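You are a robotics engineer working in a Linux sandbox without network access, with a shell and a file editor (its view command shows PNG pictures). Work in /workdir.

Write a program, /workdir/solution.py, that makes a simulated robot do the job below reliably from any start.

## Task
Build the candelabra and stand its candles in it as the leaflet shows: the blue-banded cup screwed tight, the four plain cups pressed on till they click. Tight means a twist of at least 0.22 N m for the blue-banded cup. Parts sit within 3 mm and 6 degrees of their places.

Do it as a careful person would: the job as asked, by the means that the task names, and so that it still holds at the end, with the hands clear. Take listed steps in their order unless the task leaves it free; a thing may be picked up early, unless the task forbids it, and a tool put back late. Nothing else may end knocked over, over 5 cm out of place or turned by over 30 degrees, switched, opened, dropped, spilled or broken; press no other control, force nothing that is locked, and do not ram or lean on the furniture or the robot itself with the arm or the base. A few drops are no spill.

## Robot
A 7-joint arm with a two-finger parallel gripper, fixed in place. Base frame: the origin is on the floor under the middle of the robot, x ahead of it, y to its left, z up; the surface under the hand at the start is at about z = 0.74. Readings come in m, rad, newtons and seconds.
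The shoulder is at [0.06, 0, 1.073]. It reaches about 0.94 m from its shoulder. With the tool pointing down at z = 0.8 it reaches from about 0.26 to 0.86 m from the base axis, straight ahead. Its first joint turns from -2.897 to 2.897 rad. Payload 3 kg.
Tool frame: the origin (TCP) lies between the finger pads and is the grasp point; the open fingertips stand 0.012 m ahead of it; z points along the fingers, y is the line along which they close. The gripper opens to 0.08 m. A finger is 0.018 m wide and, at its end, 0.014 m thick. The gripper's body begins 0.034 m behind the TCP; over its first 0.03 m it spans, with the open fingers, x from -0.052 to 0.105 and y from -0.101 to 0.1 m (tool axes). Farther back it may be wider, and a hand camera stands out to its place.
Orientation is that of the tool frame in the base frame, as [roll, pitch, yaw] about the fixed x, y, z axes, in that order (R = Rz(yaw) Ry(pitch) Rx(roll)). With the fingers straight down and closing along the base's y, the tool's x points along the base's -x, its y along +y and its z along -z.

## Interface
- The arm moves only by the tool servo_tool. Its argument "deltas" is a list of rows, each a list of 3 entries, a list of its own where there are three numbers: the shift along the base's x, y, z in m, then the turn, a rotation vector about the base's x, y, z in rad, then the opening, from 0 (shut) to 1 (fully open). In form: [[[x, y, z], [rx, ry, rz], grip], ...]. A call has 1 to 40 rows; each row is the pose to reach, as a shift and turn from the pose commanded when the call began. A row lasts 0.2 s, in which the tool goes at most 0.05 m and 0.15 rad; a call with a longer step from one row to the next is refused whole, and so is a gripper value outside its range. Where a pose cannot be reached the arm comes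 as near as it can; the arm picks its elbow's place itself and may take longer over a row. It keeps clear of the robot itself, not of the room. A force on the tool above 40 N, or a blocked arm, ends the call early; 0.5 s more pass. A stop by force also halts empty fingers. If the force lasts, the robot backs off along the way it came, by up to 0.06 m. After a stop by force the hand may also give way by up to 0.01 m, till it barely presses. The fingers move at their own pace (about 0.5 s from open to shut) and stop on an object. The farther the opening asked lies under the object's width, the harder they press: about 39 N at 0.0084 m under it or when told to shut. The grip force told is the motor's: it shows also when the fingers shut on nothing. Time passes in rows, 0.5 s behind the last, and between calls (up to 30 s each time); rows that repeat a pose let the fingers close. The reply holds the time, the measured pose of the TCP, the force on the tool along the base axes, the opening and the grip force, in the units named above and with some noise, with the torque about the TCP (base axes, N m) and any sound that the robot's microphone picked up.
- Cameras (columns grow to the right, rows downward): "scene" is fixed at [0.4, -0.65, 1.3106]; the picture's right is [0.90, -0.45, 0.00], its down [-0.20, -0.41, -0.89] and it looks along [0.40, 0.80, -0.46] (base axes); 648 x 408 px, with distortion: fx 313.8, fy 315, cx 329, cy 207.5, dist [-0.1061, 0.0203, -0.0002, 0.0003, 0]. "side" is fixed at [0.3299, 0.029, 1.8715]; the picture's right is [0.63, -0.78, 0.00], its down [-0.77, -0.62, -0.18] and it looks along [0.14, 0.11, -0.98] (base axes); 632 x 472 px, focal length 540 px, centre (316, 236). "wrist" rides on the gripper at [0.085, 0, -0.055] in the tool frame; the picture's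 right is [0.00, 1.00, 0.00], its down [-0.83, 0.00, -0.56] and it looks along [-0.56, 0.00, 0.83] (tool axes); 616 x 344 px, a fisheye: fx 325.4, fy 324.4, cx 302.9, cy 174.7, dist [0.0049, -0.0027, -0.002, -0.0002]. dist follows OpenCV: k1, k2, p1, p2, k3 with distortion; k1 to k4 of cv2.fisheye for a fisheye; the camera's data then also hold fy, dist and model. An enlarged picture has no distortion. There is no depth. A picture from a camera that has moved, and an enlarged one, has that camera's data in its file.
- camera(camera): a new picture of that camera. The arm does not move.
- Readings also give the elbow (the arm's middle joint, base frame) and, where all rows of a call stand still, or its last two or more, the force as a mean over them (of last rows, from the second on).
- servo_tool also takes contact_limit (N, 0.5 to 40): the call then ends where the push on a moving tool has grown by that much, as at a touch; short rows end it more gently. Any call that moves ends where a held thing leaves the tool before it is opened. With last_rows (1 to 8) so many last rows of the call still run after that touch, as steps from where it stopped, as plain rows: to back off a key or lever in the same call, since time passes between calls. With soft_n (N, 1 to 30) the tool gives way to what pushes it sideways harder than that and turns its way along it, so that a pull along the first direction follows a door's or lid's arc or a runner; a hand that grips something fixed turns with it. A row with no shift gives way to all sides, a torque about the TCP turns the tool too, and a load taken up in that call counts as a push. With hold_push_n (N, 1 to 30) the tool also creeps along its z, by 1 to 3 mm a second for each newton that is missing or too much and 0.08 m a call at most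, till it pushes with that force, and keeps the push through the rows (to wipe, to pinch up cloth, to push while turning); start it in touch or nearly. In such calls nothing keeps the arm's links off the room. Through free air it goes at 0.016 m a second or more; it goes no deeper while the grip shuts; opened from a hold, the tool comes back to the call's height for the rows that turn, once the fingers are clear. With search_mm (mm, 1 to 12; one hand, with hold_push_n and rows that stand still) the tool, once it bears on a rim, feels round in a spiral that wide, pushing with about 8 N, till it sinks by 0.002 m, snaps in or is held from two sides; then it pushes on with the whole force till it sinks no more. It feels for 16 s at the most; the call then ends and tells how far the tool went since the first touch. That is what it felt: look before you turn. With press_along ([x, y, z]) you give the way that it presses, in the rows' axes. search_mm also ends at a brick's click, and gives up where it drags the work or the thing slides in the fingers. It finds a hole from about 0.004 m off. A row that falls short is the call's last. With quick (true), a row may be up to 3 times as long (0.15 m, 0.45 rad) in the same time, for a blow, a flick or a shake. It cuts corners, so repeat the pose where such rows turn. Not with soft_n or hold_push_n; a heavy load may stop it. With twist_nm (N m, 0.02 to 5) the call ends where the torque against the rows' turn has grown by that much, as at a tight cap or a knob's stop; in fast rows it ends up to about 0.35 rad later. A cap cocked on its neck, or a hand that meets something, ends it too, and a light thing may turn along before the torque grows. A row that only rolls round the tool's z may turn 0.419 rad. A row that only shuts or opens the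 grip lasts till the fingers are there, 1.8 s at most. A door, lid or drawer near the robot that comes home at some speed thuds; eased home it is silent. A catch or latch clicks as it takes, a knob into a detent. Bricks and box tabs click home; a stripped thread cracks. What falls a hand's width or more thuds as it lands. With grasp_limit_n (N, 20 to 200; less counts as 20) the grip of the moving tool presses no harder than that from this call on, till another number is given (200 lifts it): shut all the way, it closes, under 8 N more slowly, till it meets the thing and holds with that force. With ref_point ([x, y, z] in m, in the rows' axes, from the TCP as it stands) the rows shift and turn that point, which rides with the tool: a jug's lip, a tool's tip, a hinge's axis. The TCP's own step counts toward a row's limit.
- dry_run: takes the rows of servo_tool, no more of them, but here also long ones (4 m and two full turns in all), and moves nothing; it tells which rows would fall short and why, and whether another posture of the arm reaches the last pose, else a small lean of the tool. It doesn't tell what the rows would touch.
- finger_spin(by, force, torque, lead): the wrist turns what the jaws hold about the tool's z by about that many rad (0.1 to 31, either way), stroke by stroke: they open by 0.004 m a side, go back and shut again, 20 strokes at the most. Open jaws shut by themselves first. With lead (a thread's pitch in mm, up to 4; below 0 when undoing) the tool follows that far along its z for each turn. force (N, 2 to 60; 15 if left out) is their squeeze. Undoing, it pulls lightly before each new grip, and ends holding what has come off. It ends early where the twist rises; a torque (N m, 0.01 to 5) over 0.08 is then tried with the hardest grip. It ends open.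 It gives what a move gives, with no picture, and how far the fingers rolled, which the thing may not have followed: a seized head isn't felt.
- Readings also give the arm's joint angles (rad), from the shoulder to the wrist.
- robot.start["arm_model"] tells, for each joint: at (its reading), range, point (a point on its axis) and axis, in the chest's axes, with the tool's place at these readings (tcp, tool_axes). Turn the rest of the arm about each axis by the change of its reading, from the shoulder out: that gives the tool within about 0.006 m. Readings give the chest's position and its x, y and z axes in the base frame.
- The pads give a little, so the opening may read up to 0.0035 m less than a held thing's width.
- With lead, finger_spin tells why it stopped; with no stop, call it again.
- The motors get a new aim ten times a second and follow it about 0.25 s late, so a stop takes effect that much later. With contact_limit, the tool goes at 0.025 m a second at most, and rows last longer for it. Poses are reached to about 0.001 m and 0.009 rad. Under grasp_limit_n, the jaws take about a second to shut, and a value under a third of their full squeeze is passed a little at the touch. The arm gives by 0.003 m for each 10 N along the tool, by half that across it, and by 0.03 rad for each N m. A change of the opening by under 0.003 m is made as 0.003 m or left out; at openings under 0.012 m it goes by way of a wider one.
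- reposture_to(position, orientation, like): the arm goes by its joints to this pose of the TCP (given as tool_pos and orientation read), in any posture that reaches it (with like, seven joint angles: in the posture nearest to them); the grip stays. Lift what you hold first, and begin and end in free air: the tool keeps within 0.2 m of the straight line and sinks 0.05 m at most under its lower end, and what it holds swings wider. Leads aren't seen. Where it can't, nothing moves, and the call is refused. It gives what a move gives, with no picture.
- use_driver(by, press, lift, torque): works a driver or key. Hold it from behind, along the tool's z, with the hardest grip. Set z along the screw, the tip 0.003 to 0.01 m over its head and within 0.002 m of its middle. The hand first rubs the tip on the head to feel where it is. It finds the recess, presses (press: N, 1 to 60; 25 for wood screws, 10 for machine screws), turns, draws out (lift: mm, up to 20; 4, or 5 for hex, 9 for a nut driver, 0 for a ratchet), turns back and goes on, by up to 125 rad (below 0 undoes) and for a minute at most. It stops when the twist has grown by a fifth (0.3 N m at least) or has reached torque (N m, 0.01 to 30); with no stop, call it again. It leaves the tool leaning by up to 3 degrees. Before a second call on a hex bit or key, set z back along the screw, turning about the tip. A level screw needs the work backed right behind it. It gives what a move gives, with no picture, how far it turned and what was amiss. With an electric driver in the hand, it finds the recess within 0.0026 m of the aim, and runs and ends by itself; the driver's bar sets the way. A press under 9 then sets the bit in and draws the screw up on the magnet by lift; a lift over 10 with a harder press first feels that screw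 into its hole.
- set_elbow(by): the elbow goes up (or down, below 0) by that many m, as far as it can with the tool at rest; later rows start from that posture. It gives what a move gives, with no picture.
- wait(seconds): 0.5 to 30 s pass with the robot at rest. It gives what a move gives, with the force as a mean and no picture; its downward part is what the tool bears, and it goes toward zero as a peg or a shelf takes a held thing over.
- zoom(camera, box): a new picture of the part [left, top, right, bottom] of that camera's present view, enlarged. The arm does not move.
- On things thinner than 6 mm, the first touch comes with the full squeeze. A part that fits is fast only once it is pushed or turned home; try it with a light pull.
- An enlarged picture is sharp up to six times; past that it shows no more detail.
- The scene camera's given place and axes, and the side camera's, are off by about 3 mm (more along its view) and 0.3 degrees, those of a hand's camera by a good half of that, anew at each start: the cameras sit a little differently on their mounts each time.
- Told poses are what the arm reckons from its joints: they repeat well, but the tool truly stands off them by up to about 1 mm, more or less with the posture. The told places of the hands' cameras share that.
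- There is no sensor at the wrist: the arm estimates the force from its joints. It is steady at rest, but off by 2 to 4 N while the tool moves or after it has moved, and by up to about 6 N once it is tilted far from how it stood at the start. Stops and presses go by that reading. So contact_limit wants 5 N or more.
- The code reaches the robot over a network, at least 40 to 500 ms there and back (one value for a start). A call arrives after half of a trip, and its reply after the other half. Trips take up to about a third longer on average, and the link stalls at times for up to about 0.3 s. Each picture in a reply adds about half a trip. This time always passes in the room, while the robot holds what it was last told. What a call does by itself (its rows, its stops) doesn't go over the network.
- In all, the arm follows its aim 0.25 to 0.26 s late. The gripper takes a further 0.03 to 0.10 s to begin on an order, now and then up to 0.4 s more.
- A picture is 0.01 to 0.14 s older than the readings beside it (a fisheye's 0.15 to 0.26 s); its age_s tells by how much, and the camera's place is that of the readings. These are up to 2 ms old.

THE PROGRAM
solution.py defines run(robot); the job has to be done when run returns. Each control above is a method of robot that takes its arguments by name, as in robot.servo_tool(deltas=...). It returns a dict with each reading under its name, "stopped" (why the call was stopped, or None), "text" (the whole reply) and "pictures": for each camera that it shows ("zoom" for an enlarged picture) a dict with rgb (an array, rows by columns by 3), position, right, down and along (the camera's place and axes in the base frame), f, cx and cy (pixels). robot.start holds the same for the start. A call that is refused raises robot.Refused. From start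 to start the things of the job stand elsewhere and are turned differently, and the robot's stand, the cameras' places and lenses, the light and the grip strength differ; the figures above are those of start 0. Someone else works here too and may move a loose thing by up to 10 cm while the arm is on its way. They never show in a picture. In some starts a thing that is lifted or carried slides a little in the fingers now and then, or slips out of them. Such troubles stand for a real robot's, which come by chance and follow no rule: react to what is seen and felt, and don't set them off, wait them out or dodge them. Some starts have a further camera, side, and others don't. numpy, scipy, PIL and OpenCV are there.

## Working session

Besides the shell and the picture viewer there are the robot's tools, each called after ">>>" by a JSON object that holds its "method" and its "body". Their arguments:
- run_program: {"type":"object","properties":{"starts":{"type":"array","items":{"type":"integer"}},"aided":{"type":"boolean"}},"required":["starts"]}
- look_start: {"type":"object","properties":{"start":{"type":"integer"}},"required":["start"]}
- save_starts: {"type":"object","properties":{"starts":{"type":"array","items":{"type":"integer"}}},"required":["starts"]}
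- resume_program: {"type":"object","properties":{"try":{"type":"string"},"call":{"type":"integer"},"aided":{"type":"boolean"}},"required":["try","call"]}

Start 0 reads:
time: 0.0
tool_pos: [0.4815, -0.0654, 1.0353]
orientation: [-3.141, -0.002, 3.14]
contact_force: [0.0, 0.0, 0.0]
torque: [0.0, 0.0, 0.0]
width: 0.08
grip_force: 0.1
joint angles: [-0.133, -0.321, -0.021, 2.513, -0.007, 0.951, -0.147]
elbow: [0.038, 0.0009, 1.399]
chest position: [0.0002, -0.0001, 1.073]
chest axes: [[1.0, 0.0002, 0.0], [-0.0002, 1.0, 0.0], [0.0, 0.0, 1.0]]
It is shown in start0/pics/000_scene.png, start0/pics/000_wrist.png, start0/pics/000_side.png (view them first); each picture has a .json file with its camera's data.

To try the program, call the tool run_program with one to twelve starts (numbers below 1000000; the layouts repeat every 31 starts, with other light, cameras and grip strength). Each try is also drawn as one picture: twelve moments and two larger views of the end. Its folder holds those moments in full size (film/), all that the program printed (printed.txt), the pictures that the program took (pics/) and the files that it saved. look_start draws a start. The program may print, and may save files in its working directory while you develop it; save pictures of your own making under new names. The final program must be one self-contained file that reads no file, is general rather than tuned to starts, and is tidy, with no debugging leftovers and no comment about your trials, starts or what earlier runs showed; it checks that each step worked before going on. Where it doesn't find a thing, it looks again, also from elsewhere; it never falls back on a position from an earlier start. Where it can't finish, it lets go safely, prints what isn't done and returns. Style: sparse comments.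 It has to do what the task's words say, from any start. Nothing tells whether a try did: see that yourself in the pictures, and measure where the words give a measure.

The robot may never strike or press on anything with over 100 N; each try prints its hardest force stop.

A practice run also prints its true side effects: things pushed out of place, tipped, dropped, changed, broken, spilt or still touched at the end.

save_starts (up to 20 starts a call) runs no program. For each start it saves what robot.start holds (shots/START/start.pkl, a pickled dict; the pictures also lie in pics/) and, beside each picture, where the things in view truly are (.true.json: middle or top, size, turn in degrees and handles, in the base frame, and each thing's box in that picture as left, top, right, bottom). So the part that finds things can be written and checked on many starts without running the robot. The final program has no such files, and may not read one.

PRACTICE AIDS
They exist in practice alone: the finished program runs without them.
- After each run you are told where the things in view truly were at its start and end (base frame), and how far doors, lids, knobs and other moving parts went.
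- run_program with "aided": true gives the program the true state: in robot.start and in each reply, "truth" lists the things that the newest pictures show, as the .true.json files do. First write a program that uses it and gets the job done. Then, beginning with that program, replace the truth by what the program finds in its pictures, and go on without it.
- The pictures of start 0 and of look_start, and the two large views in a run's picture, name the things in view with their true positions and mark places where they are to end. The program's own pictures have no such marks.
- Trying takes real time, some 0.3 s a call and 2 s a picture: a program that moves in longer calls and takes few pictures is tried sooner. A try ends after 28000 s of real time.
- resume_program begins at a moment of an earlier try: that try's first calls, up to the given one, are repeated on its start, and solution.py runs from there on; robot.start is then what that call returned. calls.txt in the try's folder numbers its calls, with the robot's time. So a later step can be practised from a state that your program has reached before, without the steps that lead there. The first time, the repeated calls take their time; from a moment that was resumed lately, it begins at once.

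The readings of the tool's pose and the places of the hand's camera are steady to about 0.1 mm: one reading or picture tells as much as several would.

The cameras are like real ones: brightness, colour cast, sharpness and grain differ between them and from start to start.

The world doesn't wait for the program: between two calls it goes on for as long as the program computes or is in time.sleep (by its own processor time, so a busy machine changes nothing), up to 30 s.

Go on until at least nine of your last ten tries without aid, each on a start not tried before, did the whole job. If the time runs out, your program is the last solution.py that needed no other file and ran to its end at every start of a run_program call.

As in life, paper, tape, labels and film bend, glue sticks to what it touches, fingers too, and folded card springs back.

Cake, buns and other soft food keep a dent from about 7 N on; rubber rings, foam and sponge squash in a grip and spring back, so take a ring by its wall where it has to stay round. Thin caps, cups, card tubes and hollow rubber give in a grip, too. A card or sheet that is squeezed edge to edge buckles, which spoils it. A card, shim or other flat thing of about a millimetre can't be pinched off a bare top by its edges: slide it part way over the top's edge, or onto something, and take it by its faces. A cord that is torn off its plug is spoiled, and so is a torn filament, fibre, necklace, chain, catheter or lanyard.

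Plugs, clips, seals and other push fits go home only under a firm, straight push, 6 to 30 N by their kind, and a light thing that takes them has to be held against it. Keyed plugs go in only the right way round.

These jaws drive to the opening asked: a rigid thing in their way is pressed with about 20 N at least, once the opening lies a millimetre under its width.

```bash
cd /workdir; ls -laR . | head -50; cat start0/pics/*.json; nproc; python3 -V; free -g
```

```text
.:
total 16
drwxr-xr-x  4 agent agent 4096 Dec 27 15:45 .
drwxr-xr-x 22 root  root  4096 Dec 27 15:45 ..
drwxr-xr-x  2 agent agent 4096 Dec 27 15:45 pics
drwxr-xr-x  3 agent agent 4096 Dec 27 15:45 start0

./pics:
total 8
drwxr-xr-x 2 agent agent 4096 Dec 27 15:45 .
drwxr-xr-x 4 agent agent 4096 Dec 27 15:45 ..

./start0:
total 12
drwxr-xr-x 3 agent agent 4096 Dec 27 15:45 .
drwxr-xr-x 4 agent agent 4096 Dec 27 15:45 ..
drwxr-xr-x 2 agent agent 4096 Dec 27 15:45 pics

./start0/pics:
total 1128
drwxr-xr-x 2 agent agent   4096 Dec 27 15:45 .
drwxr-xr-x 3 agent agent   4096 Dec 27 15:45 ..
-rw-r--r-- 1 agent agent    273 Jan  1  1970 000_scene.json
-rw-r--r-- 1 agent agent 325368 Jan  1  1970 000_scene.png
-rw-r--r-- 1 agent agent    197 Jan  1  1970 000_side.json
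-rw-r--r-- 1 agent agent 451270 Jan  1  1970 000_side.png
-rw-r--r-- 1 agent agent    275 Jan  1  1970 000_wrist.json
-rw-r--r-- 1 agent agent 350460 Jan  1  1970 000_wrist.png
{"position": [0.4, -0.65, 1.3106], "right": [0.8951, -0.4459, 0.0], "down": [-0.2045, -0.4105, -0.8887], "along": [0.3963, 0.7954, -0.4586], "f": 313.8, "cx": 329.0, "cy": 207.5, "fy": 315.0, "dist": [-0.1061, 0.0203, -0.0002, 0.0003, 0], "model": "radial", "age_s": 0.022}{"position": [0.3299, 0.029, 1.8715], "right": [0.6268, -0.7792, 0.0], "down": [-0.7667, -0.6167, -0.1785], "along": [0.1391, 0.1119, -0.9839], "f": 540.0, "cx": 316.0, "cy": 236.0, "age_s": 0.031}{"position": [0.3972, -0.0645, 1.0892], "right": [0.0015, 1.0, -0.0003], "down": [0.8268, -0.0011, 0.5625], "along": [0.5625, -0.0011, -0.8268], "f": 325.4, "cx": 302.9, "cy": 174.7, "fy": 324.4, "dist": [0.0049, -0.0027, -0.002, -0.0002], "model": "fisheye", "age_s": 0.186}2
Python 3.13.15
               total        used        free      shared  buff/cache   available
Mem:               3           0           3           0           0           3
Swap:              0           0           0
```

View /workdir/start0/pics/000_scene.png

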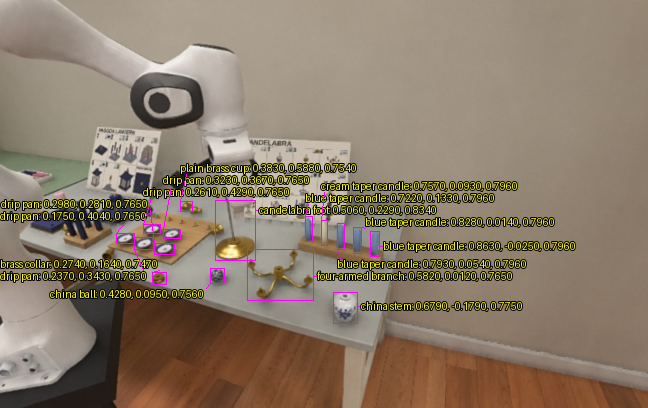

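View /workdir/start0/pics/000_wrist.png

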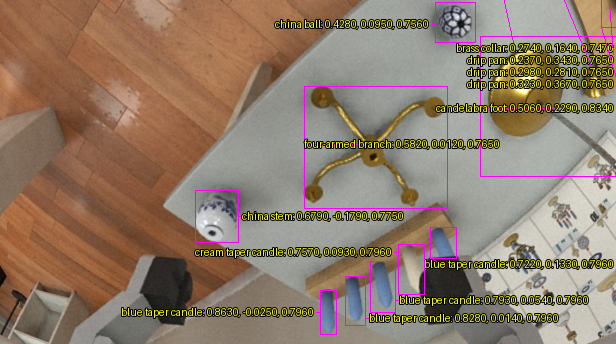

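View /workdir/start0/pics/000_side.png

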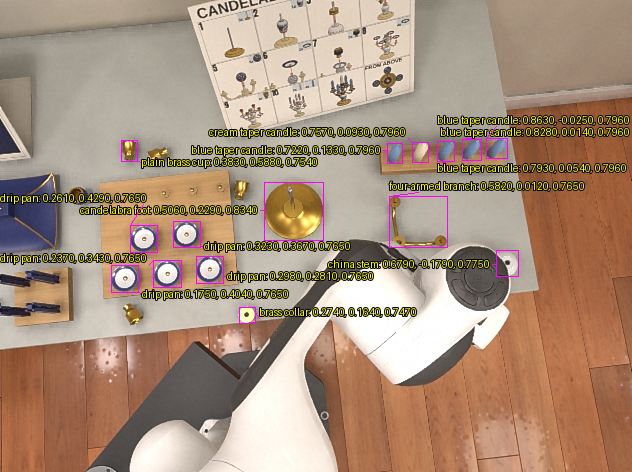

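>>> {"method": "save_starts", "body": {"starts": [0,1,2,3,4,5,6,7,8,9,10,11,12,13,14,15]}}

```text
shots/0: start.pkl, pics/000_scene.true.json, pics/000_wrist.true.json, pics/000_side.true.json
shots/1: start.pkl, pics/000_scene.true.json, pics/000_wrist.true.json, pics/000_side.true.json
shots/2: start.pkl, pics/000_scene.true.json, pics/000_wrist.true.json, pics/000_side.true.json
shots/3: start.pkl, pics/000_scene.true.json, pics/000_wrist.true.json, pics/000_side.true.json
shots/4: start.pkl, pics/000_scene.true.json, pics/000_wrist.true.json, pics/000_side.true.json
shots/5: start.pkl, pics/000_scene.true.json, pics/000_wrist.true.json, pics/000_side.true.json
shots/6: start.pkl, pics/000_scene.true.json, pics/000_wrist.true.json, pics/000_side.true.json
shots/7: start.pkl, pics/000_scene.true.json, pics/000_wrist.true.json, pics/000_side.true.json
shots/8: start.pkl, pics/000_scene.true.json, pics/000_wrist.true.json, pics/000_side.true.json
shots/9: start.pkl, pics/000_scene.true.json, pics/000_wrist.true.json, pics/000_side.true.json
shots/10: start.pkl, pics/000_scene.true.json, pics/000_wrist.true.json, pics/000_side.true.json
shots/11: start.pkl, pics/000_scene.true.json, pics/000_wrist.true.json, pics/000_side.true.json
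shots/12: start.pkl, pics/000_scene.true.json, pics/000_wrist.true.json, pics/000_side.true.json
shots/13: start.pkl, pics/000_scene.true.json, pics/000_wrist.true.json, pics/000_side.true.json
shots/14: start.pkl, pics/000_scene.true.json, pics/000_wrist.true.json, pics/000_side.true.json
shots/15: start.pkl, pics/000_scene.true.json, pics/000_wrist.true.json, pics/000_side.true.json
```

```bash
cd /workdir; cat > solution.py <<'EOF'
import numpy as np
def run(robot):
    s = robot.start
    print({k:(v if k not in ('pictures',) else list(v)) for k,v in s.items()})
    r = robot.zoom(camera='side', box=[180,0,420,135])
    print(r['text'])
    print({k:v for k,v in r['pictures']['zoom'].items() if k!='rgb'}, r['pictures']['zoom']['rgb'].shape)
    robot.zoom(camera='scene', box=[235,130,365,230])
    robot.zoom(camera='side', box=[60,130,260,340])
    robot.zoom(camera='scene', box=[90,190,250,300])
    robot.zoom(camera='scene', box=[200,190,400,330])
EOF
```

```text
(no output)
```

>>> {"method": "run_program", "body": {"starts": [0], "aided": true}}

```text
start 0: the program ran to its end; ended at 1 s after 5 calls; force stops 0; side effects: none; picture: runs/002_start0/film.png
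truly, at the start (base frame, m): candelabra foot middle [0.506, 0.229, 0.834], turned 52.0 degrees; china stem middle [0.679, -0.179, 0.775], turned -27.0 degrees; brass collar middle [0.274, 0.164, 0.747], turned -10.0 degrees; four-armed branch middle [0.582, 0.012, 0.765], turned -48.0 degrees; china ball middle [0.428, 0.095, 0.756], turned 6.0 degrees; drip pan middle [0.175, 0.404, 0.765], turned -45.0 degrees; blue taper candle middle [0.793, 0.054, 0.796], turned -48.0 degrees; drip pan middle [0.237, 0.343, 0.765], turned -45.0 degrees; blue taper candle middle [0.828, 0.014, 0.796], turned -48.0 degrees; drip pan middle [0.298, 0.281, 0.765], turned -45.0 degrees; blue taper candle middle [0.863, -0.025, 0.796], turned -48.0 degrees; drip pan middle [0.261, 0.429, 0.765], turned -45.0 degrees; blue taper candle middle [0.722, 0.133, 0.796], turned -48.0 degrees; drip pan middle [0.323, 0.367, 0.765], turned -45.0 degrees; cream taper candle middle [0.757, 0.093, 0.796], turned -48.0 degrees; plain brass cup middle [0.383, 0.588, 0.754], turned 131.0 degrees
truly, at the end (base frame, m): candelabra foot middle [0.506, 0.229, 0.834], turned 52.0 degrees; china stem middle [0.679, -0.179, 0.775], turned -27.0 degrees; brass collar middle [0.274, 0.164, 0.747], turned -10.0 degrees; four-armed branch middle [0.582, 0.012, 0.765], turned -48.0 degrees; china ball middle [0.428, 0.095, 0.756], turned 6.0 degrees; drip pan middle [0.175, 0.404, 0.765], turned -45.0 degrees; blue taper candle middle [0.793, 0.054, 0.796], turned -48.0 degrees; drip pan middle [0.237, 0.343, 0.765], turned -45.0 degrees; blue taper candle middle [0.828, 0.014, 0.796], turned -48.0 degrees; drip pan middle [0.298, 0.281, 0.765], turned -45.0 degrees; blue taper candle middle [0.863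, -0.025, 0.796], turned -48.0 degrees; drip pan middle [0.261, 0.429, 0.765], turned -45.0 degrees; blue taper candle middle [0.722, 0.133, 0.796], turned -48.0 degrees; drip pan middle [0.323, 0.367, 0.765], turned -45.0 degrees; cream taper candle middle [0.757, 0.093, 0.796], turned -48.0 degrees; plain brass cup middle [0.383, 0.588, 0.754], turned 131.0 degrees
ze': [0.021, 0.021, 0.1], 'yaw': -48.0, 'tilt': 0, 'foot_top_z': [0.746, 0.846]}, {'name': 'drip pan', 'centre': [0.237, 0.343, 0.765], 'size': [0.056, 0.053, 0.01], 'yaw': -45.0, 'tilt': 0, 'foot_top_z': [0.76, 0.77]}, {'name': 'blue taper candle', 'centre': [0.828, 0.014, 0.796], 'size': [0.021, 0.021, 0.1], 'yaw': -48.0, 'tilt': 0, 'foot_top_z': [0.746, 0.846]}, {'name': 'drip pan', 'centre': [0.298, 0.281, 0.765], 'size': [0.056, 0.053, 0.01], 'yaw': -45.0, 'tilt': 0, 'foot_top_z': [0.76, 0.77]}, {'name': 'blue taper candle', 'centre': [0.863, -0.025, 0.796], 'size': [0.021, 0.021, 0.1], 'yaw': -48.0, 'tilt': 0, 'foot_top_z': [0.746, 0.846]}, {'name': 'drip pan', 'centre': [0.261, 0.429, 0.765], 'size': [0.056, 0.053, 0.01], 'yaw': -45.0, 'tilt': 0, 'foot_top_z': [0.76, 0.77]}, {'name': 'blue taper candle', 'centre': [0.722, 0.133, 0.796], 'size': [0.021, 0.021, 0.1], 'yaw': -48.0, 'tilt': 0, 'foot_top_z': [0.746, 0.846]}, {'name': 'drip pan', 'centre': [0.323, 0.367, 0.765], 'size': [0.056, 0.053, 0.01], 'yaw': -45.0, 'tilt': 0, 'foot_top_z': [0.76, 0.77]}, {'name': 'cream taper candle', 'centre': [0.757, 0.093, 0.796], 'size': [0.021, 0.021, 0.1], 'yaw': -48.0, 'tilt': 0, 'foot_top_z': [0.746, 0.846]}, {'name': 'plain brass cup', 'centre': [0.383, 0.588, 0.754], 'size': [0.031, 0.03, 0.038], 'yaw': 131.0, 'tilt': 87, 'foot_top_z': [0.738, 0.77]}], 'pictures': ['scene', 'wrist', 'side'], 'arm_model': {'at':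 [-0.13299, -0.32114, -0.02094, 2.51327, -0.0075, 0.95033, -0.14678], 'range': [[-2.86234, 2.86234], [-1.72788, 1.72788], [-2.86234, 2.86234], [0.10472, 3.03687], [-2.86234, 2.86234], [-0.57596, 3.12414], [-3.64774, 2.07694]], 'point': [[0.06, 0.0, 0.0], [0.06, 0.0, 0.0], [-0.0389, 0.0132, 0.2998], [0.0385, 0.0011, 0.3259], [0.3947, -0.0527, 0.1694], [0.3947, -0.0527, 0.1694], [0.4816, -0.0656, 0.0623]], 'axis': [[0.0, 0.0, 1.0], [0.1326, 0.9912, 0.0], [-0.3129, 0.0419, 0.9489], [0.1522, 0.9883, 0.0066], [0.8042, -0.12, -0.5822], [0.148, 0.989, 0.0005], [-0.0009, 0.0007, -1.0]], 'slides': [False, False, False, False, False, False, False], 'tcp': [0.4815, -0.0656, -0.0377], 'tool_axes': [[-1.0, 0.0017, 0.0009], [0.0017, 1.0, 0.0007], [-0.0009, 0.0007, -1.0]]}}
2.63 times; it has an f, cx and cy of its own
{'position': array([0.3299, 0.029 , 1.8715]), 'right': array([ 0.6268, -0.7792,  0.    ]), 'down': array([-0.7667, -0.6167, -0.1785]), 'along': array([ 0.1391,  0.1119, -0.9839]), 'f': 1422.0, 'cx': 358.1, 'cy': 621.5, 'age_s': 0.017} (472, 632, 3)
```

```bash
cd /workdir; ls -R runs | head -60; cat runs/002_start0/printed.txt | head -c 5000; echo; cat runs/002_start0/calls.txt; cat shots/0/pics/000_side.true.json
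```

```text
runs:
002_start0

runs/002_start0:
calls.txt
film
film.png
pics
printed.txt
solution.py

runs/002_start0/film:
00_0s.png
01_0s.png
02_0s.png
03_0s.png
04_0s.png
05_0s.png
06_1s.png
07_1s.png
08_1s.png
09_1s.png
10_1s.png
11_1s.png

runs/002_start0/pics:
000_scene.json
000_scene.png
000_side.json
000_side.png
000_wrist.json
000_wrist.png
001_zoom.json
001_zoom.png
002_zoom.json
002_zoom.png
003_zoom.json
003_zoom.png
004_zoom.json
004_zoom.png
005_zoom.json
005_zoom.png
{'stopped': None, 'text': 'time: 0.0\ntool_pos: [0.4815, -0.0654, 1.0353]\norientation: [-3.141, -0.002, 3.14]\ncontact_force: [0.0, 0.0, 0.0]\ntorque: [0.0, 0.0, 0.0]\nwidth: 0.08\ngrip_force: 0.1\njoint angles: [-0.133, -0.321, -0.021, 2.513, -0.007, 0.951, -0.147]\nelbow: [0.038, 0.0009, 1.399]\nchest position: [0.0002, -0.0001, 1.073]\nchest axes: [[1.0, 0.0002, 0.0], [-0.0002, 1.0, 0.0], [0.0, 0.0, 1.0]]', 'time': 0.0, 'tool_pos': [0.4815, -0.0654, 1.0353], 'orientation': [-3.141, -0.002, 3.14], 'contact_force': [0.0, 0.0, 0.0], 'torque': [0.0, 0.0, 0.0], 'width': 0.08, 'grip_force': 0.1, 'joint angles': [-0.133, -0.321, -0.021, 2.513, -0.007, 0.951, -0.147], 'elbow': [0.038, 0.0009, 1.399], 'chest position': [0.0002, -0.0001, 1.073], 'chest axes': [[1.0, 0.0002, 0.0], [-0.0002, 1.0, 0.0], [0.0, 0.0, 1.0]], 'truth': [{'name': 'candelabra foot', 'centre': [0.506, 0.229, 0.834], 'size': [0.126, 0.126, 0.189], 'yaw': 52.0, 'tilt': 0, 'foot_top_z': [0.74, 0.929]}, {'name': 'china stem', 'centre': [0.679, -0.179, 0.775], 'size': [0.054, 0.054, 0.07], 'yaw': -27.0, 'tilt': 0, 'foot_top_z': [0.74, 0.81]}, {'name': 'brass collar', 'centre': [0.274, 0.164, 0.747], 'size': [0.032, 0.032, 0.014], 'yaw': -10.0, 'tilt': 0, 'foot_top_z': [0.74, 0.754]}, {'name': 'four-armed branch', 'centre': [0.582, 0.012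, 0.765], 'size': [0.2, 0.2, 0.052], 'yaw': -48.0, 'tilt': 0, 'foot_top_z': [0.739, 0.79]}, {'name': 'china ball', 'centre': [0.428, 0.095, 0.756], 'size': [0.037, 0.037, 0.032], 'yaw': 6.0, 'tilt': 0, 'foot_top_z': [0.74, 0.772]}, {'name': 'drip pan', 'centre': [0.175, 0.404, 0.765], 'size': [0.056, 0.053, 0.01], 'yaw': -45.0, 'tilt': 0, 'foot_top_z': [0.76, 0.77]}, {'name': 'blue taper candle', 'centre': [0.793, 0.054, 0.796], 'size': [0.021, 0.021, 0.1], 'yaw': -48.0, 'tilt': 0, 'foot_top_z': [0.746, 0.846]}, {'name': 'drip pan', 'centre': [0.237, 0.343, 0.765], 'size': [0.056, 0.053, 0.01], 'yaw': -45.0, 'tilt': 0, 'foot_top_z': [0.76, 0.77]}, {'name': 'blue taper candle', 'centre': [0.828, 0.014, 0.796], 'size': [0.021, 0.021, 0.1], 'yaw': -48.0, 'tilt': 0, 'foot_top_z': [0.746, 0.846]}, {'name': 'drip pan', 'centre': [0.298, 0.281, 0.765], 'size': [0.056, 0.053, 0.01], 'yaw': -45.0, 'tilt': 0, 'foot_top_z': [0.76, 0.77]}, {'name': 'blue taper candle', 'centre': [0.863, -0.025, 0.796], 'size': [0.021, 0.021, 0.1], 'yaw': -48.0, 'tilt': 0, 'foot_top_z': [0.746, 0.846]}, {'name': 'drip pan', 'centre': [0.261, 0.429, 0.765], 'size': [0.056, 0.053, 0.01], 'yaw': -45.0, 'tilt': 0, 'foot_top_z': [0.76, 0.77]}, {'name': 'blue taper candle', 'centre': [0.722, 0.133, 0.796], 'size': [0.021, 0.021, 0.1], 'yaw': -48.0, 'tilt': 0, 'foot_top_z': [0.746, 0.846]}, {'name': 'drip pan', 'centre': [0.323, 0.367, 0.765], 'size': [0.056, 0.053, 0.01], 'yaw': -45.0, 'tilt': 0, 'foot_top_z': [0.76, 0.77]}, {'name': 'cream taper candle', 'centre': [0.757, 0.093, 0.796], 'size': [0.021, 0.021, 0.1], 'yaw': -48.0, 'tilt': 0, 'foot_top_z': [0.746, 0.846]}, {'name': 'plain brass cup', 'centre': [0.383, 0.588, 0.754], 'size': [0.031, 0.03, 0.038], 'yaw': 131.0, 'tilt': 87, 'foot_top_z': [0.738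, 0.77]}], 'pictures': ['scene', 'wrist', 'side'], 'arm_model': {'at': [-0.13299, -0.32114, -0.02094, 2.51327, -0.0075, 0.95033, -0.14678], 'range': [[-2.86234, 2.86234], [-1.72788, 1.72788], [-2.86234, 2.86234], [0.10472, 3.03687], [-2.86234, 2.86234], [-0.57596, 3.12414], [-3.64774, 2.07694]], 'point': [[0.06, 0.0, 0.0], [0.06, 0.0, 0.0], [-0.0389, 0.0132, 0.2998], [0.0385, 0.0011, 0.3259], [0.3947, -0.0527, 0.1694], [0.3947, -0.0527, 0.1694], [0.4816, -0.0656, 0.0623]], 'axis': [[0.0, 0.0, 1.0], [0.1326, 0.9912, 0.0], [-0.3129, 0.0419, 0.9489], [0.1522, 0.9883, 0.0066], [0.8042, -0.12, -0.5822], [0.148, 0.989, 0.0005], [-0.0009, 0.0007, -1.0]], 'slides': [False, False, False, False, False, False, False], 'tcp': [0.4815, -0.0656, -0.0377], 'tool_axes': [[-1.0, 0.0017, 0.0009], [0.0017, 1.0, 0.0007], [-0.0009, 0.0007, -1.0]]}}
2.63 times; it has an f, cx and cy of its own
{'position': array([0.3299, 0.029 , 1.8715]), 'right': array([ 0.6268, -0.7792,  0.    ]), 'down': array([-0.7667, -0.6167, -0.1785]), 'along': array([ 0.1391,  0.1119, -0.9839]), 'f': 1422.0, 'cx': 358.1, 'cy': 621.5, 'age_s': 0.017} (472, 632, 3)

1 0.1 s zoom
2 0.3 s zoom
3 0.6 s zoom
4 0.8 s zoom
5 1.0 s zoom
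{"time_s": 0.0, "things": [{"name": "candelabra foot", "centre": [0.506, 0.229, 0.834], "size": [0.126, 0.126, 0.189], "yaw": 52.0, "tilt": 0, "foot_top_z": [0.74, 0.929], "box": [264, 182, 323, 240]}, {"name": "china stem", "centre": [0.679, -0.179, 0.775], "size": [0.054, 0.054, 0.07], "yaw": -27.0, "tilt": 0, "foot_top_z": [0.74, 0.81], "box": [496, 250, 518, 276]}, {"name": "brass collar", "centre": [0.274, 0.164, 0.747], "size": [0.032, 0.032, 0.014], "yaw": -10.0, "tilt": 0, "foot_top_z": [0.74, 0.754], "box": [239, 307, 255, 323]}, {"name": "four-armed branch", "centre": [0.582, 0.012, 0.765], "size": [0.2, 0.2, 0.052], "yaw": -48.0, "tilt": 0, "foot_top_z": [0.739, 0.79], "box": [389, 196, 447, 247]}, {"name": "china ball", "centre": [0.428, 0.095, 0.756], "size": [0.037, 0.037, 0.032], "yaw": 6.0, "tilt": 0, "foot_top_z": [0.74, 0.772]}, {"name": "drip pan", "centre": [0.175, 0.404, 0.765], "size": [0.056, 0.053, 0.01], "yaw": -45.0, "tilt": 0, "foot_top_z": [0.76, 0.77], "box": [111, 265, 138, 292]}, {"name": "blue taper candle", "centre": [0.793, 0.054, 0.796], "size": [0.021, 0.021, 0.1], "yaw": -48.0, "tilt": 0, "foot_top_z": [0.746, 0.846], "box": [437, 141, 454, 161]}, {"name": "drip pan", "centre": [0.237, 0.343, 0.765], "size": [0.056, 0.053, 0.01], "yaw": -45.0, "tilt": 0, "foot_top_z": [0.76, 0.77], "box": [153, 260, 181, 287]}, {"name": "blue taper candle", "centre": [0.828, 0.014, 0.796], "size": [0.021, 0.021, 0.1], "yaw": -48.0, "tilt": 0, "foot_top_z": [0.746, 0.846], "box": [462, 139, 481, 160]}, {"name": "drip pan", "centre": [0.298, 0.281, 0.765], "size": [0.056, 0.053, 0.01], "yaw": -45.0, "tilt": 0, "foot_top_z": [0.76, 0.77], "box": [196, 256, 223, 283]}, {"name": "blue taper candle", "centre": [0.863, -0.025, 0.796], "size": [0.021, 0.021,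 0.1], "yaw": -48.0, "tilt": 0, "foot_top_z": [0.746, 0.846], "box": [486, 138, 507, 158]}, {"name": "drip pan", "centre": [0.261, 0.429, 0.765], "size": [0.056, 0.053, 0.01], "yaw": -45.0, "tilt": 0, "foot_top_z": [0.76, 0.77], "box": [130, 225, 157, 252]}, {"name": "blue taper candle", "centre": [0.722, 0.133, 0.796], "size": [0.021, 0.021, 0.1], "yaw": -48.0, "tilt": 0, "foot_top_z": [0.746, 0.846], "box": [387, 143, 402, 163]}, {"name": "drip pan", "centre": [0.323, 0.367, 0.765], "size": [0.056, 0.053, 0.01], "yaw": -45.0, "tilt": 0, "foot_top_z": [0.76, 0.77], "box": [173, 221, 200, 247]}, {"name": "cream taper candle", "centre": [0.757, 0.093, 0.796], "size": [0.021, 0.021, 0.1], "yaw": -48.0, "tilt": 0, "foot_top_z": [0.746, 0.846], "box": [412, 142, 428, 162]}, {"name": "plain brass cup", "centre": [0.383, 0.588, 0.754], "size": [0.031, 0.03, 0.038], "yaw": 131.0, "tilt": 87, "foot_top_z": [0.738, 0.77], "box": [121, 140, 137, 161]}]}
```

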